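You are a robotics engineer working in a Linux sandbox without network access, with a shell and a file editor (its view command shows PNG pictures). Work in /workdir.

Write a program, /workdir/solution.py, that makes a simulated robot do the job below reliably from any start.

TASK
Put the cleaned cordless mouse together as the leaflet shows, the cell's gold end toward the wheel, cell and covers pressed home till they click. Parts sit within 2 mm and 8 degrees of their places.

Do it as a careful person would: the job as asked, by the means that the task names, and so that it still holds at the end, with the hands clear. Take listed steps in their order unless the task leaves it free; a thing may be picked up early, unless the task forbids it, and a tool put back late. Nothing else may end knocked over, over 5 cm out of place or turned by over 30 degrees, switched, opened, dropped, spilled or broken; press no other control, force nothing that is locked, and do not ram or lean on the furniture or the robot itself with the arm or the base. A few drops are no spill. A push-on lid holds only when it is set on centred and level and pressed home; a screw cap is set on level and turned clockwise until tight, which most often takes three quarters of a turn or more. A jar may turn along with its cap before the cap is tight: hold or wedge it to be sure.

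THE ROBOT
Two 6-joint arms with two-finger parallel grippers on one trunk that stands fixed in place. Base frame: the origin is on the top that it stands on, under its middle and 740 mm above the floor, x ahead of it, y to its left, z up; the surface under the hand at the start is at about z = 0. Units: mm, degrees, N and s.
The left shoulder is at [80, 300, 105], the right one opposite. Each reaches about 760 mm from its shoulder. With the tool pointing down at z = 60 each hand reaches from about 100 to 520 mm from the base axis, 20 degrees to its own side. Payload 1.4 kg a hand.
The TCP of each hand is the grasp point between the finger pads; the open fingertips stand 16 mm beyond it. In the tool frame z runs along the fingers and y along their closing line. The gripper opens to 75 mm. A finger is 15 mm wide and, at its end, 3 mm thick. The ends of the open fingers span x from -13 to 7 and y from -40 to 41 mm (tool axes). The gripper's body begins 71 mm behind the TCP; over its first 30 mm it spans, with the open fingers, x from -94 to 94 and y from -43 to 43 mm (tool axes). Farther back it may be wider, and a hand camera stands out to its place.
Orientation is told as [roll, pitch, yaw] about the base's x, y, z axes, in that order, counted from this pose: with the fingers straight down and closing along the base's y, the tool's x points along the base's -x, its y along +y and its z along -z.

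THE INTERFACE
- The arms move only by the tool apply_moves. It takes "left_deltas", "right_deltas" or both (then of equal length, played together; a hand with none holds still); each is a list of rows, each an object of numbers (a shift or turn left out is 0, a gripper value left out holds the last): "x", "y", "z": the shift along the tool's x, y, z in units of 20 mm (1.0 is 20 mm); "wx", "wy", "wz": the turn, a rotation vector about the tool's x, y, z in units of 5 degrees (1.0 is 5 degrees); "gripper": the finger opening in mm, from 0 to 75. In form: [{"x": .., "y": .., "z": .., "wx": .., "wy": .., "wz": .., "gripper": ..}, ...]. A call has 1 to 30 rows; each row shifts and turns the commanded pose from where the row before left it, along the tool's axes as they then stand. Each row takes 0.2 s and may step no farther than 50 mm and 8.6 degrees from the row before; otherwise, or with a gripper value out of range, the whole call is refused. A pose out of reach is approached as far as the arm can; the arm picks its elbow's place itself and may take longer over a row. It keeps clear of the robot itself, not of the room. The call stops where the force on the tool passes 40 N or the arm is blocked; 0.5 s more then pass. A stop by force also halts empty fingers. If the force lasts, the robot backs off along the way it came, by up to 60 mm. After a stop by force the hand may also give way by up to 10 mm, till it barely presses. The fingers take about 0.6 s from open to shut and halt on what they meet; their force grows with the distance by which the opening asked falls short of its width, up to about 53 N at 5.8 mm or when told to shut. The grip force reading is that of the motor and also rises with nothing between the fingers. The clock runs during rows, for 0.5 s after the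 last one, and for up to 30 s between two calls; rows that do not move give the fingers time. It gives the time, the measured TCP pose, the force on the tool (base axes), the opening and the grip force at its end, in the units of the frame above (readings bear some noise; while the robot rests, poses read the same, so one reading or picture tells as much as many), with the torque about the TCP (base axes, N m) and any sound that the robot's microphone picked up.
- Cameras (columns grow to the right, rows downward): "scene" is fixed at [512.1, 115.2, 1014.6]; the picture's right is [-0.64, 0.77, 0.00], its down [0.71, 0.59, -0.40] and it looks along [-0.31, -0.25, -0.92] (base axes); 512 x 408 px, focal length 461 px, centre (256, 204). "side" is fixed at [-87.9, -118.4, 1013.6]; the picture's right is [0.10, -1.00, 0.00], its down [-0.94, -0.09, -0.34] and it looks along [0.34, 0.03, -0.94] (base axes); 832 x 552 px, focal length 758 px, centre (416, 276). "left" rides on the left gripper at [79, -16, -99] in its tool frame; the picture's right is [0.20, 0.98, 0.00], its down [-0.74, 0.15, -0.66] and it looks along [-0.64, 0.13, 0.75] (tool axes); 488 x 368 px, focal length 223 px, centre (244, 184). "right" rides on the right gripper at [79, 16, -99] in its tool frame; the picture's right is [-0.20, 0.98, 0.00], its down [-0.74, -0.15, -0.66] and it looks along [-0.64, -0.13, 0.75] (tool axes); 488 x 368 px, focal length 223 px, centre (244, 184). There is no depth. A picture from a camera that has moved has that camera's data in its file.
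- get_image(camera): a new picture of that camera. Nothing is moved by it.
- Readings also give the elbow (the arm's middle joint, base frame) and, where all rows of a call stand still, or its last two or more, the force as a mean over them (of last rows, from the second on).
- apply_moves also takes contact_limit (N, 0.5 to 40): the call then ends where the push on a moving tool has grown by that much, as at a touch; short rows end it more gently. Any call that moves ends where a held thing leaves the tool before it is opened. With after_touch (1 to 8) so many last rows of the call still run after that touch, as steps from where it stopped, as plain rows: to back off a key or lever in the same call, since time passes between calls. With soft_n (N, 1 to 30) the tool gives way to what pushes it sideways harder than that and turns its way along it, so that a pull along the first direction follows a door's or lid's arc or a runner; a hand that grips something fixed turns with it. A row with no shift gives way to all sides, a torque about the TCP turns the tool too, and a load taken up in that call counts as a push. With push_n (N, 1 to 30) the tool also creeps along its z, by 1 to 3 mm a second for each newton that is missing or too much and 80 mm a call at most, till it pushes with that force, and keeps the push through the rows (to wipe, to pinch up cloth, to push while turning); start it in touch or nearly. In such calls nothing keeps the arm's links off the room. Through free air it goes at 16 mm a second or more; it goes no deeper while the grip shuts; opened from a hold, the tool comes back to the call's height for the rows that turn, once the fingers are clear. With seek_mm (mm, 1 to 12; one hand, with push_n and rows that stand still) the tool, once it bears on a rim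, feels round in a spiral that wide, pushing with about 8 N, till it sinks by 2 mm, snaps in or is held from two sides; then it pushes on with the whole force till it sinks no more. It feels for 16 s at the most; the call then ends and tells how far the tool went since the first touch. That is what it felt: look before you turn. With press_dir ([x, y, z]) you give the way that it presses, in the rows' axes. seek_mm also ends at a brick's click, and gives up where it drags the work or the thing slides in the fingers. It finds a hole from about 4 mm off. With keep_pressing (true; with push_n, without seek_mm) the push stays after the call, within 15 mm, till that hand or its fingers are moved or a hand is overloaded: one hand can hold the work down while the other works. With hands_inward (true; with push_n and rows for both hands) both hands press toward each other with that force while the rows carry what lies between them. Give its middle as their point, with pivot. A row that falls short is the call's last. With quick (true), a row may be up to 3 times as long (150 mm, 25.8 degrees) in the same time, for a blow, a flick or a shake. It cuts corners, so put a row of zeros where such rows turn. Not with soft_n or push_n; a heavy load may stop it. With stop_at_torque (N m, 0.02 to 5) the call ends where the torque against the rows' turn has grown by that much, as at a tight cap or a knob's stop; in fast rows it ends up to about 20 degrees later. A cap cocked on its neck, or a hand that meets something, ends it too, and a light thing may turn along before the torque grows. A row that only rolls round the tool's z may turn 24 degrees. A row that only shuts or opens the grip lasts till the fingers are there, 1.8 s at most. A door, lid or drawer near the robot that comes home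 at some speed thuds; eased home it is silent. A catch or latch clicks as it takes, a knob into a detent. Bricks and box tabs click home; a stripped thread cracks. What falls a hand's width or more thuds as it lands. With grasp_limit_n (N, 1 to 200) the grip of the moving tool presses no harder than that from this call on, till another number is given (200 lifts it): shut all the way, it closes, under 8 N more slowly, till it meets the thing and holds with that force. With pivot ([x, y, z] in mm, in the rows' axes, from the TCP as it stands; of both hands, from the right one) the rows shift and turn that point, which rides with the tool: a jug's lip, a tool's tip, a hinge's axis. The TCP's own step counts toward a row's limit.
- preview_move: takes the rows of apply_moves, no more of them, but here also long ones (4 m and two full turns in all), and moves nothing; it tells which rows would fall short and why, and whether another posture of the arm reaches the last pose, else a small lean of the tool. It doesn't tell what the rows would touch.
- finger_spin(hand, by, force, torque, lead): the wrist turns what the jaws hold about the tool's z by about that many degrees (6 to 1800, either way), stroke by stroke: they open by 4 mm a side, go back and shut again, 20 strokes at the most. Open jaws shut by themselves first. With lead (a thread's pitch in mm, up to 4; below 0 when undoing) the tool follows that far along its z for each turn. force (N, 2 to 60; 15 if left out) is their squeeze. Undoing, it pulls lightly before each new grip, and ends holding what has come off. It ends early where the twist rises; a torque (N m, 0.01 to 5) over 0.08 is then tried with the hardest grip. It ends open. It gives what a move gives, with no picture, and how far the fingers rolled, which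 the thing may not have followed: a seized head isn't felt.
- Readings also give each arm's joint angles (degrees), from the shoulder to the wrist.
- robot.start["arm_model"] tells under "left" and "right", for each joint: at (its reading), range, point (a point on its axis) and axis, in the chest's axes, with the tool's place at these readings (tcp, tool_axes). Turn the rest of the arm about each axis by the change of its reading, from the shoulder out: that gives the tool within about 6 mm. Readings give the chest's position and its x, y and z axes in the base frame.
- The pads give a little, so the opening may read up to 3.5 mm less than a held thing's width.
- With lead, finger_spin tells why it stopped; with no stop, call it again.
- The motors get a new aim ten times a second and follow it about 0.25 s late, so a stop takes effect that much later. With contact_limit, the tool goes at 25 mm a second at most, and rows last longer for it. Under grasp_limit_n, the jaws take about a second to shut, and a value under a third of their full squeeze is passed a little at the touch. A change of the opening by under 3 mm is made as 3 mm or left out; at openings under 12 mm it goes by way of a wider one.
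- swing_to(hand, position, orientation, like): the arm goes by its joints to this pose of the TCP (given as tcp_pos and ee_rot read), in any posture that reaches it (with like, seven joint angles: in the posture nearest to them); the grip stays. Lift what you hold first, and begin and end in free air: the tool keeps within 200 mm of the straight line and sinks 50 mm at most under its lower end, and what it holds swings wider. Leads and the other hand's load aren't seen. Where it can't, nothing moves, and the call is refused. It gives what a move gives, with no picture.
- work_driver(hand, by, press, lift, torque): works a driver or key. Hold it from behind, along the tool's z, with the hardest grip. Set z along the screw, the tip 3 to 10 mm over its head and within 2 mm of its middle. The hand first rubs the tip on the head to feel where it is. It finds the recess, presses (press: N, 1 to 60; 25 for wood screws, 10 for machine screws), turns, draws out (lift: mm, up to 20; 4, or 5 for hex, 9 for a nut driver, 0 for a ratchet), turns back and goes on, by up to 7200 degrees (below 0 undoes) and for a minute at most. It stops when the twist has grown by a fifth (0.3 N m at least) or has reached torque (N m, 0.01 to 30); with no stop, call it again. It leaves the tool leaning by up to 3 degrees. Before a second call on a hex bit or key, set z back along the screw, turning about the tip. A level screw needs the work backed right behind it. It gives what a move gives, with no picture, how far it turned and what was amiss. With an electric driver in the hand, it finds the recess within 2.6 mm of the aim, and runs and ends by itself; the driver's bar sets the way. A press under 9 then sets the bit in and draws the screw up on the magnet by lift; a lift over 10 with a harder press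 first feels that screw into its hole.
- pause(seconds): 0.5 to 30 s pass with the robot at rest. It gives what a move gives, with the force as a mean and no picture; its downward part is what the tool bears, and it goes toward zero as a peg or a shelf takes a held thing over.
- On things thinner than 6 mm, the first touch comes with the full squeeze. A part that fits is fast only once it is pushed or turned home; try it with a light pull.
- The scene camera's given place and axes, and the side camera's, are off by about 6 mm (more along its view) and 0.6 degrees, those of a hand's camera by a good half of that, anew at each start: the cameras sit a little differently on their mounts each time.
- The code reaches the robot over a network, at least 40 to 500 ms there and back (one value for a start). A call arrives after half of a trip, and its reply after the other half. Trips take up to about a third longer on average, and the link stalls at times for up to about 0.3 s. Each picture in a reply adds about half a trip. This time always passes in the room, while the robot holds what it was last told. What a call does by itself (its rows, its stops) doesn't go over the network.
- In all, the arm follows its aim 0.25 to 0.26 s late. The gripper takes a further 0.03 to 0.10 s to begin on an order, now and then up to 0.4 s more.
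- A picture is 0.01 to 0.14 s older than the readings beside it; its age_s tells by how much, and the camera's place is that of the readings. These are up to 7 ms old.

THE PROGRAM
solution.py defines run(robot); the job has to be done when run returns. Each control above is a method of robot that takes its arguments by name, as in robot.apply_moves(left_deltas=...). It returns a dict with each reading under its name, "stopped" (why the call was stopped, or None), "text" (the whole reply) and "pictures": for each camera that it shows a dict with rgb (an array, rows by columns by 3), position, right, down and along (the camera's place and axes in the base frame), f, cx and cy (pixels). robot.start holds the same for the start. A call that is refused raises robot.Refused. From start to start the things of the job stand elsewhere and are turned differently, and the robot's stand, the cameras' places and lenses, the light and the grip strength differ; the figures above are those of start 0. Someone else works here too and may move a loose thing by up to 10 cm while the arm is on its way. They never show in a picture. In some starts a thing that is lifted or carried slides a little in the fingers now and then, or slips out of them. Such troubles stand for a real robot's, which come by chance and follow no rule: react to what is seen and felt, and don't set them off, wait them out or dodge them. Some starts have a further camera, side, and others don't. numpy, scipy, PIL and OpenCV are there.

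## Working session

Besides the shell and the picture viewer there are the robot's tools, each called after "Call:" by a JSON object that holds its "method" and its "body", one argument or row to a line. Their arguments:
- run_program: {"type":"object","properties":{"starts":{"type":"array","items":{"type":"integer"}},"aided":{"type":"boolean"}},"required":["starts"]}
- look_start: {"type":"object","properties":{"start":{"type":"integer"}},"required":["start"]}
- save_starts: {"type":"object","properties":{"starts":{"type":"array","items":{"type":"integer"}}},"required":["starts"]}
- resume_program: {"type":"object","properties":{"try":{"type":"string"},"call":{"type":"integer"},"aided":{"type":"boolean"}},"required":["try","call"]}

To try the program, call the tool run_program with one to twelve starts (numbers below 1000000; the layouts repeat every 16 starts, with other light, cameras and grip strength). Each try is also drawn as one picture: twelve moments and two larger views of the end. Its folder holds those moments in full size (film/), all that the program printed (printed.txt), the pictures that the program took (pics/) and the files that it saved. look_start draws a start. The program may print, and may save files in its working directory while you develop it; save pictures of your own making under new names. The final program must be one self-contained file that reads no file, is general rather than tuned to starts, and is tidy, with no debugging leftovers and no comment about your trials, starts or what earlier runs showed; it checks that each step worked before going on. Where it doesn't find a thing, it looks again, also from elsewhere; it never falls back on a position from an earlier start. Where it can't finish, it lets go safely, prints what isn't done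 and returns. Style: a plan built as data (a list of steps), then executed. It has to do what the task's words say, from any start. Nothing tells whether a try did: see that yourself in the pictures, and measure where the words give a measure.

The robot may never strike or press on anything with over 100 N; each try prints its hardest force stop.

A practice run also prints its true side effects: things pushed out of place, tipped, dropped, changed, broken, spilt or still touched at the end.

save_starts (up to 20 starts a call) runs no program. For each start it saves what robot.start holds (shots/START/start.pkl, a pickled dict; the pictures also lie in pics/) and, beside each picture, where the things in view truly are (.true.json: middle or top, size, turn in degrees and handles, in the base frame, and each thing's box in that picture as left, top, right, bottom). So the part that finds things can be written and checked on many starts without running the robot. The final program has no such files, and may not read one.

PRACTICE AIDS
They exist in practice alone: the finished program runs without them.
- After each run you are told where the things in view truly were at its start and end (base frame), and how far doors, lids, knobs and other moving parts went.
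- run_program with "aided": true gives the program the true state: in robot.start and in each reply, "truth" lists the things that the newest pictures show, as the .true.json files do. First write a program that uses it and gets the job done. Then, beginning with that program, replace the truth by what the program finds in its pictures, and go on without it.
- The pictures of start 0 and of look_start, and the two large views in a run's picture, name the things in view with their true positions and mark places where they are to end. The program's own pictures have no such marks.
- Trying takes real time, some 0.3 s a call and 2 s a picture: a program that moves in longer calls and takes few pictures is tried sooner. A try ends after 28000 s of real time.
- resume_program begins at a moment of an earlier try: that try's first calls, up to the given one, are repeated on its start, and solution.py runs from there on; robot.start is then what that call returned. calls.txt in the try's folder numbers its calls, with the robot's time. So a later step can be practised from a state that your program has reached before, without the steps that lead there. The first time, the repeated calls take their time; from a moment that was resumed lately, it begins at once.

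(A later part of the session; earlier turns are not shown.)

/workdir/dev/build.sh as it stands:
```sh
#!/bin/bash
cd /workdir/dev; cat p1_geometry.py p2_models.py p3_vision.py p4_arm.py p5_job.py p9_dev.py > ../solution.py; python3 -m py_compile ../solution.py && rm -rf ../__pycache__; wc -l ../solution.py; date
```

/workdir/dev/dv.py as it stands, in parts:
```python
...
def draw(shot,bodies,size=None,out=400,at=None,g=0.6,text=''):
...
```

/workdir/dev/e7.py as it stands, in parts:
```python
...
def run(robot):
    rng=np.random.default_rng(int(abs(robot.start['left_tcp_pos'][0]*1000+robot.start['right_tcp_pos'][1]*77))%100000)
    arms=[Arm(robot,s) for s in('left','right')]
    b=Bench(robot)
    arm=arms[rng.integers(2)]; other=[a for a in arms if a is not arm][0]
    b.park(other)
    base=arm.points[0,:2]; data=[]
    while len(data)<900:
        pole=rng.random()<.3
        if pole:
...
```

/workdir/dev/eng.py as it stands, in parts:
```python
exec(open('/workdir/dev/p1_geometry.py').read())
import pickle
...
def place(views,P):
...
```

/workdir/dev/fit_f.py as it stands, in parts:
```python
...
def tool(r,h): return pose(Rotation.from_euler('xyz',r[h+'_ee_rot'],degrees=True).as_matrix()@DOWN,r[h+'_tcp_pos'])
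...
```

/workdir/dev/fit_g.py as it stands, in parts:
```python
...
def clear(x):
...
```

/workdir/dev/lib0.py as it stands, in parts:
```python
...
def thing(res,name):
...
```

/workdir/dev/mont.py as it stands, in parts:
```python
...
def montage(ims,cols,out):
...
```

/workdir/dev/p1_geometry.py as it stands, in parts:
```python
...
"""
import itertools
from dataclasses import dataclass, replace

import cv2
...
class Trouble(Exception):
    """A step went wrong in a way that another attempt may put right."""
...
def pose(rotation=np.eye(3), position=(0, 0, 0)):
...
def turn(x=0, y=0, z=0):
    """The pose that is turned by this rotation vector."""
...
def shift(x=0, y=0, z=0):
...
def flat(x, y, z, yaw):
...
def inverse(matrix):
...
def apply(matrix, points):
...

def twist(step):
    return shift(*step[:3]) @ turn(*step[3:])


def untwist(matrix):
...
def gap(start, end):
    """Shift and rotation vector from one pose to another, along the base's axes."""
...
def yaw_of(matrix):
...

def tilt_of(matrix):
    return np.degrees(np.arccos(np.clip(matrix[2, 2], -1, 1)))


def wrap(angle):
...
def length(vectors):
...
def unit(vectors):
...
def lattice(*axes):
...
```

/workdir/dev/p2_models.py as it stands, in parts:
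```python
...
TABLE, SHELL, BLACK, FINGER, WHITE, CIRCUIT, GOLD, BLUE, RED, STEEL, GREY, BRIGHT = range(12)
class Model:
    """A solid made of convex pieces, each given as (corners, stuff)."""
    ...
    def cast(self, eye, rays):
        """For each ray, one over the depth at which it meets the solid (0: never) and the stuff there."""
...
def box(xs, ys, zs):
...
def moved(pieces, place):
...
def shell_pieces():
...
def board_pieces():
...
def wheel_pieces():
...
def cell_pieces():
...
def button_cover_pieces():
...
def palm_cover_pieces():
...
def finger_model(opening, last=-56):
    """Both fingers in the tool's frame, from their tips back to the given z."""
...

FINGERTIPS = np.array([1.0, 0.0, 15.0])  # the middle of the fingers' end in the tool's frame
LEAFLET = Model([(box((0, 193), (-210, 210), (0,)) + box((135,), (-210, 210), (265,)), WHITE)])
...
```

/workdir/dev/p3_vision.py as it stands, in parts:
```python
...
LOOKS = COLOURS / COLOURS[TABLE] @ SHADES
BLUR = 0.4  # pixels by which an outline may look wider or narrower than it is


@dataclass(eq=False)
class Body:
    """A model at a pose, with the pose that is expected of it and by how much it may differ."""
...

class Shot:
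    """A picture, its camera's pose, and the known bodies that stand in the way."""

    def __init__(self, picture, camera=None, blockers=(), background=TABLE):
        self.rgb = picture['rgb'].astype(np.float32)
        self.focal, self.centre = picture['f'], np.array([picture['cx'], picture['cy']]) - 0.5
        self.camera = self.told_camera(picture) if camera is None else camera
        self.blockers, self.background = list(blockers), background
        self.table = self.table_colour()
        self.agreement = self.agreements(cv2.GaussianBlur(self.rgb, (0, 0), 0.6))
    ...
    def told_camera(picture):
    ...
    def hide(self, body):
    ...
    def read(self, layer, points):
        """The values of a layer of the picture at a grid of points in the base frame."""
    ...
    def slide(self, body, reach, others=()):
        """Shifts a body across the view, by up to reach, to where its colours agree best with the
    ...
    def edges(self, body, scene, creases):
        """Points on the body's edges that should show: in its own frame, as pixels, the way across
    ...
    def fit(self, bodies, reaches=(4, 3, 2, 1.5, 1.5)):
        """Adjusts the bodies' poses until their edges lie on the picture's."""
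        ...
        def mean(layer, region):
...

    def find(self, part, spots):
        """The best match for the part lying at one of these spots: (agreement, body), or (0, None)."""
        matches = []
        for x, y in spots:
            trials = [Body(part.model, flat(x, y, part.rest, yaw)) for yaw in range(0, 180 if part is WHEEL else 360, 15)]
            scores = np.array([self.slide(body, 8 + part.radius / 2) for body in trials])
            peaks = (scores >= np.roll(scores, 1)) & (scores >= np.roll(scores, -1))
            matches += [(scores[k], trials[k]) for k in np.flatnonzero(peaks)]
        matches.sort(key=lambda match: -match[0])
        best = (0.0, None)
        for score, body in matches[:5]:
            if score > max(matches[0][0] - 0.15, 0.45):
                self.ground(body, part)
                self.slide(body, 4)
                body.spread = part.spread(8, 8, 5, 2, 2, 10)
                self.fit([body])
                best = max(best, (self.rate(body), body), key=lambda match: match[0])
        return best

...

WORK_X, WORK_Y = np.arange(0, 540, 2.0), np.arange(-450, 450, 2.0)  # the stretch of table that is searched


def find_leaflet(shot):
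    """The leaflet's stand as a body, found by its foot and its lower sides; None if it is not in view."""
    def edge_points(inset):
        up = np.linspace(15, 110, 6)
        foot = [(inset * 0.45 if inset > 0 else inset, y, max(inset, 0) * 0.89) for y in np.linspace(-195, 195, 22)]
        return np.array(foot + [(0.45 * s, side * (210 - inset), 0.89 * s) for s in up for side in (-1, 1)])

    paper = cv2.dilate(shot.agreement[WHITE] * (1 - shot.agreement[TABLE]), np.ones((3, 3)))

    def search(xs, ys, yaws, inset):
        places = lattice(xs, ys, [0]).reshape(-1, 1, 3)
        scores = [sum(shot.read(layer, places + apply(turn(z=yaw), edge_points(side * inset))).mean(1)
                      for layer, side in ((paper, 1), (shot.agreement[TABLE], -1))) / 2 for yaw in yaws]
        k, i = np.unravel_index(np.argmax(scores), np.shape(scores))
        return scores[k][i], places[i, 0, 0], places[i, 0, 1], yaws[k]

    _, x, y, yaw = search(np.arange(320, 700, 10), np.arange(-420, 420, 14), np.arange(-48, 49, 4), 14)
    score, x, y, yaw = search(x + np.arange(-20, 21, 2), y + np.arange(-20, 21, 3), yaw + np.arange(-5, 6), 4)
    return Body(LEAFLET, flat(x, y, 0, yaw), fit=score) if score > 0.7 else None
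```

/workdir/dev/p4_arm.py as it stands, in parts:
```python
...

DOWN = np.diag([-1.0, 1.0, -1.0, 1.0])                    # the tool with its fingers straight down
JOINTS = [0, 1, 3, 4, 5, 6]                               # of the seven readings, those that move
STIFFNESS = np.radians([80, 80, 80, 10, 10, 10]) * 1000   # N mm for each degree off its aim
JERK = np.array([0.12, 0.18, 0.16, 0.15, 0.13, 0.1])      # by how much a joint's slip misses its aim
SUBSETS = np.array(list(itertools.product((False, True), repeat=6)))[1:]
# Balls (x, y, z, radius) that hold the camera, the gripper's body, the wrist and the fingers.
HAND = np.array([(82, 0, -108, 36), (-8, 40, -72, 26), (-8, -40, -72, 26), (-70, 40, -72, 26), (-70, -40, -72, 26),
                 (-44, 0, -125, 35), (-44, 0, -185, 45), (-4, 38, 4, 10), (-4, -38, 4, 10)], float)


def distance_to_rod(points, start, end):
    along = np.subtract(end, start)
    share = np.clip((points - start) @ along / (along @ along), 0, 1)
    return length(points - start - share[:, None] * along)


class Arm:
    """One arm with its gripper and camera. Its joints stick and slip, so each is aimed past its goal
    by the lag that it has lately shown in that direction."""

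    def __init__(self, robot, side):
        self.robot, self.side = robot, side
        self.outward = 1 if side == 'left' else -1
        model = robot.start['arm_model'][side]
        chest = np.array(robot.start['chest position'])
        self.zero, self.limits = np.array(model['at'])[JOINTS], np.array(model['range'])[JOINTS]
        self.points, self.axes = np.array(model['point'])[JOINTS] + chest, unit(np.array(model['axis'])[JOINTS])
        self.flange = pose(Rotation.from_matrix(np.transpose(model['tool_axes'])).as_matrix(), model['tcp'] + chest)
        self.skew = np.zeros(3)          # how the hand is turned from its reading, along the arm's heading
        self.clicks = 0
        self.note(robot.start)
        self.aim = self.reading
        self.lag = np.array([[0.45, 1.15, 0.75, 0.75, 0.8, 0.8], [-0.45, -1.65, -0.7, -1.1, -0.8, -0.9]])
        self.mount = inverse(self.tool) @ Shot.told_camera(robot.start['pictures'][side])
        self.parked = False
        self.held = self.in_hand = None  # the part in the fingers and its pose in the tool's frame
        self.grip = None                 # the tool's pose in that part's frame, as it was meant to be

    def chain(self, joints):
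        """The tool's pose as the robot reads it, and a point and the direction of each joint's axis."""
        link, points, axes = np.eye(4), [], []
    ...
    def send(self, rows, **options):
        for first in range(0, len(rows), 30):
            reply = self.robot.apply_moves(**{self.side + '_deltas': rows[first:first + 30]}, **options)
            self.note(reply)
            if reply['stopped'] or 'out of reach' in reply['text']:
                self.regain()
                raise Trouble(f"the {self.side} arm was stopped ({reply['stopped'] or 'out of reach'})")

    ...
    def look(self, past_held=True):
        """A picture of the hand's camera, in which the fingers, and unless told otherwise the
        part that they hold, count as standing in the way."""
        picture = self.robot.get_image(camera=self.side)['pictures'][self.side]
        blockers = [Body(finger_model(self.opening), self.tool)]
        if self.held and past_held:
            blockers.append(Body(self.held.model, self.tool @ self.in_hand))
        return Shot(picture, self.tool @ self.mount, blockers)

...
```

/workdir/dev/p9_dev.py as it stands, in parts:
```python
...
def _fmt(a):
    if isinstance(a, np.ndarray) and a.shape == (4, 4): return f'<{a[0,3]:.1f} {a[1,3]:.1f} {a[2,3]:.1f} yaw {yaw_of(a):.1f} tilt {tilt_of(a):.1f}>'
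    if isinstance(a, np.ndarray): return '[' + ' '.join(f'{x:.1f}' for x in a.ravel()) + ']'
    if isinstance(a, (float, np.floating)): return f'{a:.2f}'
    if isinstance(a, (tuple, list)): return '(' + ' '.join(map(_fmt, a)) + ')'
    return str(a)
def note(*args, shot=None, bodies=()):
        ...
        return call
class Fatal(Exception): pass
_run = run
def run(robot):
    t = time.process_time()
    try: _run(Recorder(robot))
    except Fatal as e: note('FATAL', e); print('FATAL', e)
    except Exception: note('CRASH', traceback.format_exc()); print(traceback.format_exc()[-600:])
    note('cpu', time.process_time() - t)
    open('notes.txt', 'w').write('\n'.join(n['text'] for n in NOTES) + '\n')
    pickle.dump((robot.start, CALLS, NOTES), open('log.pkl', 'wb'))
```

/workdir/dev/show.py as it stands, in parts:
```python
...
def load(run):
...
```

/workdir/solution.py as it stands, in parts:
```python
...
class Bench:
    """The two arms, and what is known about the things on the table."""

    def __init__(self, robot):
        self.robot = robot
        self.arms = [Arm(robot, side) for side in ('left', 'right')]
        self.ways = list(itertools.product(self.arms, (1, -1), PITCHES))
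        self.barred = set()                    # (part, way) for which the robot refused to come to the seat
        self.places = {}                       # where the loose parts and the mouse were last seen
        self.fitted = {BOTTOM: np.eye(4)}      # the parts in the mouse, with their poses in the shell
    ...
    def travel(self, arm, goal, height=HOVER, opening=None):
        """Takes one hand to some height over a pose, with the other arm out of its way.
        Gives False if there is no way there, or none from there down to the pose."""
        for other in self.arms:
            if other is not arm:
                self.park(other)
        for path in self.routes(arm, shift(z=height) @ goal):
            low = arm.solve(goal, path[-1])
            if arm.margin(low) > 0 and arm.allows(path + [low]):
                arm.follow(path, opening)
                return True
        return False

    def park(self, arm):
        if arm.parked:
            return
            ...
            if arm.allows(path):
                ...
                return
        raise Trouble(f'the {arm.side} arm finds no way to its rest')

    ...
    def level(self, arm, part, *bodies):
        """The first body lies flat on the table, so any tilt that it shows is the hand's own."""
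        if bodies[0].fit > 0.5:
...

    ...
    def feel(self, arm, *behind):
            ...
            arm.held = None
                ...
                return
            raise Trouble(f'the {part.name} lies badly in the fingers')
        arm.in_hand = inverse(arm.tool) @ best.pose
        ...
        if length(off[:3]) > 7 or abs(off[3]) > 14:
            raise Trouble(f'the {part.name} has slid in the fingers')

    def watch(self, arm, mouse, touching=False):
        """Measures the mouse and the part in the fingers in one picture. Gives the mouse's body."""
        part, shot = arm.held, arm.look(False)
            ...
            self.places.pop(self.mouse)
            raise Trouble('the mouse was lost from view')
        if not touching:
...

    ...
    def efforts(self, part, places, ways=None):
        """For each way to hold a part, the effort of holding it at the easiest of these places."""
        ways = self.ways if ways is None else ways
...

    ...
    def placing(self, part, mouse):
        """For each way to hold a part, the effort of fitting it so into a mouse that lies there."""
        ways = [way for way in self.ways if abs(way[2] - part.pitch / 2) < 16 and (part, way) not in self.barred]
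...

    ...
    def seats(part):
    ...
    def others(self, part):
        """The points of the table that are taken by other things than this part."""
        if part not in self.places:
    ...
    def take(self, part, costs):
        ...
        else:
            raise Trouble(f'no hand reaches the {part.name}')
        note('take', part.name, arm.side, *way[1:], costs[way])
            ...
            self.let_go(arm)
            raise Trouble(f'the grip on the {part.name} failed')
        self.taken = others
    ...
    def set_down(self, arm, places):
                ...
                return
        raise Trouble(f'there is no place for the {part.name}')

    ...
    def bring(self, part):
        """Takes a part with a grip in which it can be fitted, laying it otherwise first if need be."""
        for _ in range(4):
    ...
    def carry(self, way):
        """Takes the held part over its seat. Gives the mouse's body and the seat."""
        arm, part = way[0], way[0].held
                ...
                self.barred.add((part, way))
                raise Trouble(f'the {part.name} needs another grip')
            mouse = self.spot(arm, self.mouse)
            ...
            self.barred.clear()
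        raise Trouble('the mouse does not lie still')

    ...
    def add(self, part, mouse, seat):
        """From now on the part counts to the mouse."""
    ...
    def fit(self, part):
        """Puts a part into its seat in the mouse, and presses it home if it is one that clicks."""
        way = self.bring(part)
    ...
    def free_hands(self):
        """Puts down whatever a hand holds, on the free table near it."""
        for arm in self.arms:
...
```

```bash
cd /workdir/dev; export OMP_NUM_THREADS=1; cat > t_cal2.py <<'E'
from show import *
exec(open('p4_arm.py').read())
class R: pass
starts=[(f.split('/')[-2],pickle.load(open(f,'rb'))) for f in sorted(glob.glob('/workdir/shots/*/start.pkl'))][:14]+[(f[-8:],pickle.load(open(f+'/log.pkl','rb'))[0]) for f in sorted(glob.glob('/workdir/runs/014_*'))]
ims=[]
for name,st in starts:
    r=R(); r.start=st
    for side in('left','right'):
        a=Arm(r,side); shot=Shot(st['pictures'][side],a.mount,background=BRIGHT); res=[]; bs=[]
        for dz in (-8,-4,0,4,8):
            f=Body(finger_model(a.opening,-40),shift(z=dz),np.array([4,4,4,.2,.2,.2]))
            s=shot.slide(f,12); shot.fit([f],(6,5,4,3,3,3)); res.append(f'{-f.pose[:3,3].round(1)}{f.fit:.2f}'); bs.append(f)
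        print(name,side[0],*res)
        if name.endswith('99') and side=='left' or name.endswith('111') and side=='left':
            ims.append(draw(shot,[max(bs,key=lambda b:b.fit)],170,600,at=np.array([0,0,-8.])))
montage(ims,2,'/workdir/w/a.png')
E
python3 t_cal2.py | sed 's/  */ /g'
```

```text
0 l [-0.9 0.2 6.8]0.23 [ 3.9 -0.8 -5.6]0.68 [ 3.9 -0.8 -5.7]0.68 [ 3.9 -0.8 -6.1]0.70 [ 3.9 -0.8 -6.3]0.72
0 r [ 0.6 -0. -1.4]0.70 [ 0.6 -0. -1.4]0.69 [ 0.6 -0. -1.4]0.70 [ 0.6 -0. -1.5]0.70 [ 0.6 -0. -1.5]0.70
1 l [ 0.1 -3.3 -1.9]0.71 [ 0.1 -3.4 -1.9]0.71 [ 0.1 -3.4 -1.9]0.71 [ 0.1 -3.3 -1.9]0.71 [ 0.1 -3.4 -1.9]0.71
1 r [-2.9 3.1 4. ]0.69 [-2.9 3.1 4. ]0.69 [-2.9 3.1 3.9]0.69 [-2.9 3.2 3.9]0.69 [-2.9 3.2 3.9]0.69
10 l [ 0.3 -1.6 2.2]0.69 [ 0.3 -1.6 2.2]0.69 [ 0.3 -1.6 2.2]0.69 [ 0.3 -1.6 2.1]0.69 [ 0.3 -1.6 2.1]0.69
10 r [2.3 0.6 1.1]0.68 [2.3 0.6 1.1]0.68 [2.3 0.6 1. ]0.68 [2.3 0.6 1. ]0.68 [2.3 0.6 0.8]0.68
11 l [ 1.2 0.3 -0.4]0.67 [ 1.2 0.3 -0.4]0.67 [ 1.2 0.3 -0.4]0.67 [ 1.2 0.3 -0.4]0.67 [ 1.2 0.3 -0.5]0.67
11 r [ 2.4 -1.6 -5.1]0.68 [-1.9 -0.3 0.4]0.33 [ 2.4 -1.6 -5.1]0.68 [ 2.4 -1.6 -5.1]0.68 [ 2.4 -1.6 -5.1]0.68
12 l [-0.6 0.8 -0. ]0.68 [-0.6 0.8 -0.2]0.68 [-0.6 0.8 -0.1]0.68 [-0.6 0.8 -0.2]0.68 [-0.6 0.8 -0.1]0.68
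12 r [ 0.8 -1.5 1.5]0.68 [ 0.8 -1.5 1.5]0.68 [ 0.8 -1.5 1.4]0.68 [ 0.8 -1.5 1.3]0.68 [ 0.8 -1.5 1.3]0.68
13 l [-0.1 0.2 5.5]0.69 [-0.1 0.2 5.5]0.69 [-0.1 0.2 5.4]0.68 [-0.1 0.2 5.3]0.69 [-0.1 0.2 5.2]0.69
13 r [-3.4 -0.2 -0.5]0.71 [-3.4 -0.2 -0.5]0.71 [-3.4 -0.2 -0.5]0.71 [-3.4 -0.2 -0.5]0.71 [-3.4 -0.2 -0.5]0.71
14 l [ 0.3 -3.2 3.7]0.71 [ 0.3 -3.2 3.7]0.71 [ 0.3 -3.2 3.6]0.71 [ 0.3 -3.2 2.9]0.69 [ 0.3 -3.2 3. ]0.69
14 r [4.7 2.3 2.2]0.69 [4.7 2.3 2.2]0.69 [4.7 2.3 2.1]0.69 [4.7 2.3 2.1]0.69 [4.7 2.3 2. ]0.70
15 l [ 2.8 -0. -4.7]0.73 [ 2.8 -0. -4.7]0.73 [ 2.8 -0. -4.7]0.73 [ 2.8 -0. -4.7]0.73 [ 2.8 -0. -4.7]0.73
15 r [-1.3 0.7 0.8]0.65 [-1.3 0.7 0.8]0.65 [-1.3 0.7 0.8]0.65 [-1.3 0.7 0.8]0.65 [-1.3 0.7 0.8]0.65
19 l [ 1.5 -0.9 1.3]0.70 [ 1.5 -0.9 1.3]0.70 [ 1.5 -0.9 1.1]0.69 [ 1.5 -0.9 0.5]0.67 [ 1.5 -0.9 0.4]0.68
19 r [ 1.4 3.1 -3.5]0.71 [ 1.4 3.1 -3.5]0.71 [ 1.5 3.1 -4.1]0.70 [ 1.5 3.1 -4.2]0.70 [ 1.5 3.1 -4.1]0.70
2 l [0.3 2.1 1.5]0.69 [0.3 2.1 1.5]0.69 [0.3 2.1 1.5]0.69 [0.3 2.1 1.5]0.69 [0.3 2.1 1.5]0.69
2 r [-0.7 2.2 5.3]0.60 [-0.7 2.2 5.2]0.60 [-0.7 2.2 5.2]0.60 [-0.7 2.2 5.2]0.60 [ 4.4 0.8 -2.5]0.33
20 l [-0.6 -2.4 0.5]0.71 [-0.6 -2.4 0.5]0.71 [-0.6 -2.4 0.5]0.71 [-0.6 -2.4 0.5]0.71 [-0.6 -2.4 0.5]0.71
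20 r [ 1.1 2.6 -2.4]0.70 [ 1.1 2.6 -2.5]0.70 [ 1.1 2.6 -2.5]0.70 [ 1.1 2.6 -2.5]0.71 [ 1.1 2.6 -2.5]0.71
25 l [ 4.8 -0.8 -2.7]0.70 [ 4.8 -0.8 -2.7]0.70 [ 4.8 -0.8 -2.7]0.70 [ 4.8 -0.8 -2.7]0.70 [ 4.8 -0.8 -2.7]0.70
25 r [ 0.6 -0.1 3. ]0.69 [ 0.6 -0.1 3. ]0.69 [ 0.6 -0.1 3. ]0.69 [ 0.6 -0.1 3. ]0.70 [ 0.6 -0.1 2.9]0.69
26 l [ 0.7 -2.7 -2.9]0.68 [ 0.7 -2.7 -2.9]0.69 [ 0.8 -2.7 -3.3]0.71 [ 0.8 -2.7 -3.4]0.71 [ 0.8 -2.7 -3.3]0.71
26 r [-5.1 0.9 2.1]0.67 [-5.1 0.9 2.1]0.67 [-5.1 0.9 2.1]0.67 [-5.1 0.9 2.1]0.67 [ 0.1 -0.9 -4.4]0.34
29 l [-0.5 0.1 8.6]0.69 [-0.5 0.1 8.6]0.69 [-0.5 0.1 8.6]0.69 [-0.5 0.1 8.6]0.69 [ 5.9 2. -0.3]0.37
29 r [-1.7 0. 3.9]0.74 [-1.7 0. 3.9]0.74 [-1.6 0.2 1.7]0.68 [-1.6 0.2 1.6]0.68 [-1.6 0.2 1.6]0.69
start101 l [-3.3 1.6 1.1]0.68 [-3.3 1.6 1.1]0.68 [-3.3 1.6 1. ]0.67 [-3.3 1.6 1. ]0.68 [ 2.6 3.7 -7.3]0.40
start101 r [ 0.4 -1.1 0. ]0.72 [ 0.4 -1.1 0. ]0.72 [ 0.6 -1. -2. ]0.67 [ 0.6 -1. -2.3]0.68 [ 0.6 -1. -2.2]0.68
start102 l [2.5 5.1 2.4]0.69 [2.5 5.1 2.4]0.69 [2.5 5.1 2.3]0.70 [2.5 5.1 2.2]0.69 [2.5 5.1 2.2]0.69
start102 r [-3.7 -2.3 0.6]0.61 [-3.6 -2.3 0.5]0.61 [-3.6 -2.3 0.4]0.61 [-3.6 -2.3 0.4]0.61 [-3.6 -2.3 0.3]0.61
start103 l [-0.8 -0.6 1.9]0.65 [-0.8 -0.6 1.9]0.64 [-0.8 -0.6 1.9]0.64 [-0.8 -0.6 1.9]0.64 [-0.8 -0.6 1.8]0.64
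start103 r [ 3.2 -0. -1.5]0.74 [ 3.2 -0. -1.5]0.74 [ 3.2 -0. -1.5]0.74 [ 3.2 -0. -1.5]0.74 [ 3.2 -0. -1.5]0.74
start104 l [-0. -1. -4.7]0.66 [ 0. -1. -5.5]0.71 [ 0. -1. -5.5]0.71 [ 0. -1. -5.6]0.71 [ 0. -1. -5.6]0.71
start104 r [2.3 0.3 0.6]0.73 [2.3 0.3 0.6]0.73 [2.3 0.3 0.6]0.73 [ 2.4 0.4 -1.1]0.67 [ 2.4 0.4 -1.1]0.67
start105 l [ 1.9 0.4 -3.5]0.70 [ 1.9 0.4 -3.5]0.70 [ 1.9 0.4 -3.6]0.70 [ 1.9 0.4 -3.6]0.70 [ 1.9 0.4 -3.6]0.70
start105 r [ 0.1 -0.5 -0.6]0.70 [ 0.1 -0.5 -0.7]0.70 [ 0.1 -0.5 -0.7]0.70 [ 0.1 -0.5 -1.5]0.67 [ 0.1 -0.5 -1.5]0.68
start106 l [-2.7 2.4 4.4]0.68 [-2.7 2.4 4.4]0.68 [-2.7 2.4 4.4]0.68 [-2.7 2.4 4.4]0.68 [-2.7 2.4 4.3]0.68
start106 r [-1.8 1.1 4.4]0.69 [-1.8 1.1 4.3]0.68 [-1.8 1.1 4.3]0.68 [-1.8 1.1 4.2]0.69 [-1.8 1.1 4.2]0.69
start107 l [ 1.2 3.2 -0.4]0.67 [ 1.2 3.2 -0.4]0.67 [ 1.2 3.2 -0.5]0.68 [ 1.2 3.2 -0.6]0.68 [ 1.2 3.2 -0.8]0.68
start107 r [-3.2 -0.8 1.4]0.65 [-3.2 -0.8 1.4]0.65 [-3.2 -0.8 1.3]0.66 [-3.2 -0.8 1.2]0.66 [-3.2 -0.8 1.1]0.66
start110 l [-4.5 -0.3 2.3]0.71 [-4.5 -0.3 2.3]0.70 [-4.4 -0.4 0.9]0.69 [-4.4 -0.4 0.7]0.67 [-4.4 -0.4 0.6]0.67
start110 r [-2.1 -5.6 -0.8]0.66 [-2.1 -5.6 -0.8]0.66 [-2.1 -5.6 -0.9]0.66 [-2.1 -5.6 -1.1]0.66 [-2.1 -5.6 -1.1]0.65
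start111 l [ 1.3 -1.4 4.3]0.70 [ 1.3 -1.4 4.3]0.70 [ 1.3 -1.4 4.3]0.69 [ 1.3 -1.4 4.3]0.69 [ 1.3 -1.4 4.2]0.69
start111 r [-3.7 -2.7 -1.1]0.63 [-3.7 -2.7 -1.1]0.63 [-3.7 -2.7 -1.1]0.63 [-3.7 -2.7 -1.2]0.63 [-3.7 -2.7 -1.2]0.63
_start96 l [-0.8 1.5 9.4]0.70 [-0.9 1.5 9.3]0.70 [-0.8 1.5 9.4]0.70 [-0.8 1.5 9.3]0.70 [4.8 3.3 2.6]0.38
_start96 r [0.8 1.4 3.8]0.67 [0.8 1.4 3.6]0.67 [0.8 1.4 3.5]0.67 [0.8 1.4 3.5]0.67 [0.8 1.4 3.5]0.67
_start98 l [-5.2 -4.7 5.3]0.34 [ 0.6 -3.8 2.7]0.33 [ 3.2 -2.7 -7.2]0.67 [ 3.2 -2.7 -7.3]0.67 [ 3.2 -2.7 -7.3]0.67
_start98 r [4.9 0.8 0.5]0.59 [4.9 0.9 0.5]0.58 [4.9 0.9 0.4]0.59 [4.9 0.9 0.3]0.58 [4.9 0.9 0.3]0.59
_start99 l [-8.1 0.8 7.9]0.68 [-8.1 0.8 7.9]0.67 [-3.3 -3.1 0.4]0.36 [-3. -3.3 0. ]0.36 [-3.4 -1.8 -8.9]0.12
_start99 r [ 2.8 -2.2 0.8]0.66 [ 2.8 -2.2 0.8]0.66 [ 2.8 -2.2 0.7]0.66 [ 2.8 -2.2 0.7]0.66 [ 2.8 -2.2 0.6]0.66
```

```bash
cd /workdir/dev; mkdir -p old; cp p*.py old/; export OMP_NUM_THREADS=1; python3 - <<'E'
from show import *
L=load('014_start101')
c=[c for c in L[1] if c[0]=='get_image'][3]; print([k for k in c[2]]); 
i=[i for i,c in enumerate(L[1]) if c[0]=='get_image']
d=[np.subtract(L[1][k][2]['left_tcp_pos'],L[1][k-1][2]['left_tcp_pos']) for k in i if L[1][k-1][0]=='apply_moves' and 'left_tcp_pos' in L[1][k][2]]
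print(np.abs(d).max(0) if d else None, np.percentile(length(np.array(d)),[50,90]) if d else None)
print(list(L[0]['pictures']))
E
python3 - <<'E'
import re
p='/workdir/dev/p1_geometry.py'; s=open(p).read()
s=s.replace("import itertools\nfrom dataclasses","import itertools\nfrom collections import Counter, namedtuple\nfrom dataclasses")
s=s.replace('''def tilt_of(matrix):
    return np.degrees(np.arccos(np.clip(matrix[2, 2], -1, 1)))
''','''def pitch_of(tool):
    """By how much a hand is tipped about its fingers' closing line; the camera's side up is positive."""
    return np.degrees(np.arctan2(tool[2, 0], -tool[2, 2]))


def levelled(place):
    return flat(*place[:3, 3], yaw_of(place))
''')
s=s.replace('''def twist(step):''','''def twist(step):''')
open(p,'w').write(s)

p='/workdir/dev/p2_models.py'; s=open(p).read()
i=s.index("FINGERTIPS = ")
s=s[:i]+'''DOWN = np.diag([-1.0, 1.0, -1.0, 1.0])   # the tool with its fingers straight down
FINGERTIPS = np.array([1.0, 0.0, 15.0])  # the middle of the fingers' end in the tool's frame
LEAFLET = Model([(box((0, 193), (-210, 210), (0,)) + box((135,), (-210, 210), (265,)), WHITE)])

# A way to hold a part: the camera toward its nose (side 1) or tail (-1), the hand tipped about the
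# fingers' closing line by pitch, and that line turned out of square by slant.
Way = namedtuple('Way', 'arm side pitch slant')


@dataclass(eq=False)
class Part:
    """A part as it lies on the table. The fingers close along its x axis; its nose is at +y."""
    name: str
    model: Model
    rest: float                     # height of its origin over the table
    seats: list                     # its poses in the shell, any of which will do
    grip: tuple                     # where the fingertips go
    width: float                    # between the fingers
    squeeze: float
    way_in: tuple = ()              # stations down to the seat: offset along y, height, allowed error
    pitches: tuple = (-11, 0, 11)   # the hand's least, best and greatest pitch at the seat
    view: float = 0                 # how much better its seat is seen from the nose than from the tail
    slants: tuple = (0,)            # how far out of square it may be taken, if only to be laid elsewhere
    slack: float = 13               # by how much the fingers open to let it go
    thumb: float = None             # if it clicks home: the fingers' opening for pressing on its top
    spin: int = None                # the axis about which it looks the same

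    def __post_init__(self):
        self.clicks = self.thumb is not None
        low, high = self.model.points.min(0), self.model.points.max(0)
        self.top, self.bounds = high[2], Model([(box(*zip(low, high)), BLACK)])
        self.radius = np.sqrt(ConvexHull(self.model.points[:, :2]).volume / np.pi)
        rays = lattice(np.arange(-60, 60), np.arange(-60, 60), [-1000]).reshape(-1, 3)
        nearness, stuffs = self.model.cast(np.array([0, 0, 1000]), rays)
        self.mix = np.bincount(stuffs[nearness > 0], minlength=BRIGHT + 1) / (nearness > 0).sum()

    def spread(self, *values):
        """Uncertainties of its pose, less the turn that cannot be seen."""
        return np.where(np.arange(-3, 3) == (np.nan if self.spin is None else self.spin), 0.01, values)

    def hold(self, way):
        """The tool's pose in the part's frame."""
        slope = np.sin(np.radians(way.pitch))
        lead = max(12 * slope, 6 * slope) * way.side
        return (flat(*self.grip, way.slant) @ flat(0, lead, 5.5 * abs(slope), -90 * way.side)
                @ DOWN @ turn(y=way.pitch) @ shift(*-FINGERTIPS))

    def opening(self, way):
        """How far the fingers open to come down round the part."""
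        slant = np.radians(abs(way.slant))
        return min(75, (self.width + 14 * np.sin(slant)) / np.cos(slant) + 17)

    def on_table(self, place):
        return flat(*place[:2, 3], self.rest, yaw_of(place))


MOUSE = Part('mouse', Model(shell_pieces()), 0, [], (0, -4, 2), 54, 20)
BOARD = Part('board', Model(board_pieces()), 0, [shift(0, 22, 5)], (0, 4, 11.5), 15.8, 18,
             ((2.2, 21, 1.2), (0.6, 10.5, 0.6)), (-11, 10, 21), view=-6, slants=(0, 18, -18))
WHEEL = Part('wheel', Model(wheel_pieces()), 12, [flat(0, 26, 18.5, yaw) for yaw in (0, 180)], (0, 0, 4.8), 7, 18,
             ((0, 18.5, 0.7),), (-11, 10, 21), slants=(0, 20, -20), spin=0)
CELL = Part('cell', Model(cell_pieces()), 7.25, [shift(0, -20.8, 13)], (0, 0, -3.8), 14.5, 30,
            ((0, 17, 0.6),), (-6, 19, 21), view=6, slants=(0, 20, -20, 40, -40), thumb=0, spin=1)
BUTTON_COVER = Part('button cover', Model(button_cover_pieces()), 0, [shift(0, 27, 5)], (0, -15, 7), 54, 25,
                    ((0, 26, 2.5), (0.2, 9, 0.7)), view=-40, thumb=22)
PALM_COVER = Part('palm cover', Model(palm_cover_pieces()), 0, [shift(0, -27, 5)], (0, 15, 7), 54, 25,
                  ((-4, 33, 2), (-1, 9, 0.7)), view=40, thumb=22)
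# A wheel that has fallen over leans on its axle. It is taken by its rim and tipped upright.
FALLEN_WHEEL = Part('wheel', Model(moved(wheel_pieces(), turn(x=28) @ turn(y=-90))), 8.2,
                    [flat(0, 26, 18.5, yaw) @ turn(x=90 - 28) for yaw in (90, -90)], (0, 0, -6), 24, 18,
                    ((0, 18.5, 0.7),), (-36, 28, 36), slack=7)
PARTS = (MOUSE, BOARD, WHEEL, CELL, BUTTON_COVER, PALM_COVER)
OTHER_LIES = (FALLEN_WHEEL,)
'''
open(p,'w').write(s)
E
```

```text
['stopped', 'text', 'taken', 'pictures']
None None
['scene', 'right', 'left', 'side']
```

```bash
cd /workdir/dev; python3 - <<'E'
p='/workdir/dev/p3_vision.py'; s=open(p).read()
i=s.index("    def find(self, part, spots):"); j=s.index("WORK_X, WORK_Y = ")
s=s[:i]+'''    def find(self, part, spots, tilt=2):
        """The best match for the part lying at one of these spots."""
        trials = []
        for x, y in spots:
            bodies = [Body(part.model, flat(x, y, part.rest, yaw)) for yaw in range(0, 360, 15)]
            scores = np.array([self.slide(body, 8 + part.radius / 2) for body in bodies])
            peaks = (scores >= np.roll(scores, 1)) & (scores >= np.roll(scores, -1))
            trials += [Match(scores[k], bodies[k], part) for k in np.flatnonzero(peaks)]
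        least = max(best_of(trials).score - 0.15, 0.45)
        return best_of(self.refine(part, trial.body, part.spread(8, 8, 5, tilt, tilt, 10), (4, 3, 2, 1.5, 1.5))
                       for trial in sorted(trials, key=lambda trial: -trial.score)[:5] if trial.score > least)

    def find_near(self, part, place):
        """The best match for the part lying at about this pose."""
        bodies = [Body(part.model, place @ turn(z=yaw)) for yaw in (-15, -7, 0, 7, 15)]
        body = max(bodies, key=lambda body: self.slide(body, 35))
        return self.refine(part, body, part.spread(8, 8, 8, 3, 3, 10), (6, 4, 3, 2, 1.5, 1.5))

    def refine(self, part, body, spread, reaches):
        """Fits a body that lies on the right line of sight, from several depths if the camera is near."""
        sight, best = body.pose[:3, 3] - self.camera[:3, 3], NO_MATCH
        resting = shift(*sight * (part.rest - body.pose[2, 3]) / sight[2]) @ body.pose
        for depth in (0, -11, 11, -22) if length(sight) < 400 else (0,):
            trial = Body(part.model, shift(*unit(sight) * depth) @ resting, spread)
            self.slide(trial, 5)
            self.fit([trial], reaches)
            best = best_of([best, Match(self.rate(trial), trial, part)])
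            if best.score > 0.76:
                break
        return best

    def rate(self, body, others=()):
        """How well the picture bears out a fitted body's colours and edges, from 0 to 1."""
        return 0.7 * self.slide(body, 0, others) + 0.3 * body.fit

    def absorb(self, body):
        """Wherever a known body shows as it should, it counts from now on as bare table."""
        corners = self.pixels(apply(inverse(self.camera) @ body.pose, body.model.points))
        low, high = np.clip([corners.min(0), corners.max(0) + 2], 0, self.rgb.shape[1::-1]).astype(int)
        pixels = lattice(range(low[0], high[0]), range(low[1], high[1])).reshape(-1, 2)
        stuffs, (columns, rows) = self.cast([body], pixels)[1], pixels.astype(int).T
        borne_out = np.zeros_like(self.visible)
        borne_out[rows, columns] = self.agreement[stuffs, rows, columns] * (stuffs != TABLE)
        borne_out = cv2.morphologyEx(borne_out, cv2.MORPH_CLOSE, np.ones((3, 3)))
        self.agreement *= 1 - 0.7 * borne_out
        self.agreement[TABLE] = np.maximum(self.agreement[TABLE], borne_out)
        self.occupied *= 1 - borne_out
        self.shades += 0.7 * borne_out[..., None] * (LOOKS[TABLE] - self.shades).astype(np.float32)
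        self.blockers.append(body)


'''+s[j:]
s=s.replace('''class Shot:
''','''Match = namedtuple('Match', 'score body part')
NO_MATCH = Match(0.0, None, None)


def best_of(matches):
    return max(matches, key=lambda match: match.score, default=NO_MATCH)


class Shot:
''')
s=s.replace('''WORK_X, WORK_Y = np.arange(0, 540, 2.0), np.arange(-450, 450, 2.0)  # the stretch of table that is searched


''','')
s=s.replace('''BLUR = 0.4  # pixels by which an outline may look wider or narrower than it is
''','''BLUR = 0.4  # pixels by which an outline may look wider or narrower than it is
WORK_X, WORK_Y = np.arange(-20, 560, 2.0), np.arange(-490, 490, 2.0)  # the stretch of table that is searched
''')
open(p,'w').write(s)
E
cat > p4_arm.py <<'E'
# ---------------------------------------------------------------- moving

JOINTS = [0, 1, 3, 4, 5, 6]                               # of the seven readings, those that move
STIFFNESS = np.radians([80, 80, 80, 10, 10, 10]) * 1000   # N mm for each degree off its aim
JERK = np.array([0.12, 0.18, 0.16, 0.15, 0.13, 0.1])      # by how much a joint's slip misses its aim
SUBSETS = np.array(list(itertools.product((False, True), repeat=6)))[1:]

# The left hand as balls (x, y, z, radius): those that stand alone, the pairs on both sides of the
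# body, and the pairs on the shut fingers. First its true outline, then the wider one that the robot
# keeps clear of itself.
OUTLINE = ([(80, -16, -100, 26), (-44, 0, -125, 35), (-44, 0, -185, 45), (-89, 0, -76, 6)],
           [(-89, 38, -76, 6), (-45, 38, -76, 6), (2, 38, -76, 6)],
           [(1, 1, 10, 4), (-13, 2, 0, 4), (-25, 4, -13, 5), (-44, 10, -36, 7)])
GUARDED = ([(83, -20, -89, 17), (62, -16, -113, 25), (-44, 0, -125, 35), (-56, 0, -176, 46)],
           [(-2, 55, -62, 15), (-46, 25, -69, 45), (-78, 48, -62, 21)],
           [(0, 0, 7, 11), (0, 8, -30, 13), (-30, 0, -23, 17)])


class Arm:
    """One arm with its gripper and camera. Its joints stick and slip, so each is aimed past its goal
    by the lag that it has lately shown in that direction."""

    def __init__(self, robot, side):
        self.robot, self.side = robot, side
        self.outward = 1 if side == 'left' else -1
        model = robot.start['arm_model'][side]
        chest = np.array(robot.start['chest position'])
        self.zero, self.limits = np.array(model['at'])[JOINTS], np.array(model['range'])[JOINTS]
        self.points, self.axes = np.array(model['point'])[JOINTS] + chest, unit(np.array(model['axis'])[JOINTS])
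        self.flange = pose(Rotation.from_matrix(np.transpose(model['tool_axes'])).as_matrix(), model['tcp'] + chest)
        self.foot = shift(*self.points[0, :2])
        self.skew = np.zeros(3)          # how the hand is turned from its reading, along the arm's heading
        self.lag = np.array([[0.45, 1.15, 0.75, 0.75, 0.8, 0.8], [-0.45, -1.65, -0.7, -1.1, -0.8, -0.9]])
        self.clicks = 0
        self.parked = self.pressing = False
        self.held = self.in_hand = None  # the part in the fingers and its pose in the tool's frame
        self.grip = None                 # the tool's pose in that part's frame, as it was meant to be
        self.read(robot.start)
        self.aim = self.reading
        self.mount = self.find_mount(robot.start['pictures'][side])

    # ---- its build

    def chain(self, joints):
        """The tool's pose as the robot reads it, and a point and the direction of each joint's axis."""
        link, points, axes = np.eye(4), [], []
        for point, axis, angle in zip(self.points, self.axes, joints - self.zero):
            points.append(apply(link, point))
            axes.append(link[:3, :3] @ axis)
            step = turn(*axis * angle)
            step[:3, 3] = point - step[:3, :3] @ point
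            link = link @ step
        return link @ self.flange, np.array(points), np.array(axes)

    def heading(self, joints):
        return turn(*self.axes[0] * joints[0])

    def skewed(self, reading, joints):
        """Where the tool truly is at a reading, as far as that is known."""
        return pose((turn(*apply(self.heading(joints), self.skew)) @ reading)[:3, :3], reading[:3, 3])

    def tool_at(self, joints):
        return self.skewed(self.chain(joints)[0], joints)

    def learn(self, rotation, bodies):
        """Takes in that the hand, and so all that it has just seen, is further turned by this much."""
        before = self.tool
        self.skew = np.clip(self.skew + apply(self.heading(-self.joints), rotation), -11, 11)
        self.tool = self.skewed(self.reading, self.joints)
        for body in bodies:
            body.pose = self.tool @ inverse(before) @ body.pose

    def jacobian(self, joints):
        """The tool's pose, and its shift and turn for a degree of each joint."""
        tool, points, axes = self.chain(joints)
        return self.skewed(tool, joints), np.vstack([np.radians(np.cross(axes, tool[:3, 3] - points)).T, axes.T])

    def give(self, joints, force):
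        """By how much the joints are aimed past a touch to press straight down with a force."""
        return -force * np.degrees(self.jacobian(joints)[1][2]) / STIFFNESS

    def solve(self, goal, joints=None):
        """The joint angles for a pose of the tool, or None."""
        if joints is None:
            x, y, _ = apply(goal, (-44, 0, -166)) - self.points[0]
            heading = np.degrees(np.arctan2(y, x))
            joints = self.zero.copy()
            joints[0] = heading * self.axes[0, 2]
            joints[5] = wrap(yaw_of(goal @ DOWN) - heading) * np.sign(self.axes[5, 2])
        for _ in range(20):
            tool, jacobian = self.jacobian(joints)
            error = gap(tool, goal)
            if length(error) < 0.01:
                return joints
            step = np.linalg.solve(jacobian.T @ jacobian + 0.002 * np.eye(6), jacobian.T @ error)
            joints = joints + step * min(1, 25 / abs(step).max())
        return None

    def margin(self, joints):
        """How far the joints are from the ends of their ranges."""
        return -np.inf if joints is None else min(*joints - self.limits[:, 0], *self.limits[:, 1] - joints)

    def balls(self, shape, tool, opening):
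        """Centres and radii of a shape of the hand; the fingers' come last."""
        single, body, fingers = shape
        pairs = np.vstack([body, np.add(fingers, (0, opening / 2, 0, 0))])
        balls = np.vstack([single, np.hstack([pairs, pairs * (1, -1, 1, 1)]).reshape(-1, 4)])
        return apply(tool, balls[:, :3] * (1, self.outward, 1)), balls[:, 3]

    def own_room(self, joints, opening):
        """The room between the hand and the robot, whose members count as boxes with rounded edges."""
        tool, points, _ = self.chain(joints)
        centres, radii = self.balls(GUARDED, tool, opening)
        heading, other_foot = self.heading(joints), shift(*self.points[0, :2] * (1, -1))
        members = [(self.foot, (-31, 0, 44), (38, 76, 0), 34), (self.foot, (1, 0, 30), (18, 16, 20), 15),
                   (self.foot @ heading, (8, 0, 106), (18, 0, 6), 37),
                   (shift(*points[1]) @ heading @ turn(y=joints[1]), (0, 0, 117), (19, 22, 143), 7),
                   (np.eye(4), (-12, 0, 16), (0, 0, 21), 61), (np.eye(4), (-4, 0, 300), (4, 2, 300), 4),
                   (other_foot, (-31, 0, 44), (38, 76, 0), 34), (other_foot, (0, 0, 180), (10, 10, 180), 35)]
        return min((length(np.maximum(abs(apply(inverse(frame), centres) - middle) - halves, 0)) - radii).min() - rim
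                   for frame, middle, halves, rim in members)

    def room(self, joints, opening, solids, table=False):
        """The room between the hand or forearm and some convex bodies and, but for the fingers, the table."""
        tool, points, _ = self.chain(joints)
        centres, radii = self.balls(OUTLINE, self.skewed(tool, joints), opening)
        least = (centres[:, 2] - radii)[:-2 * len(OUTLINE[2])].min() if table else np.inf
        centres, radii = np.vstack([centres, points[3], (points[2] + points[3]) / 2]), np.r_[radii, 50, 45]
        for solid in solids:
            outside = apply(inverse(solid.pose), centres) @ solid.model.planes[:, :3].T + solid.model.planes[:, 3]
            least = min(least, (outside.max(1) - radii).min())
        return least

    # ---- talking to the robot

    def read(self, reply):
        rotation = Rotation.from_euler('xyz', reply[self.side + '_ee_rot'], degrees=True).as_matrix()
        self.reading = pose(rotation, reply[self.side + '_tcp_pos']) @ DOWN
        angles = np.array(reply[self.side + '_joint angles'])[JOINTS]
        self.tool = self.skewed(self.reading, angles)
        solved = self.solve(self.tool, angles)
        self.joints = angles if solved is None else solved
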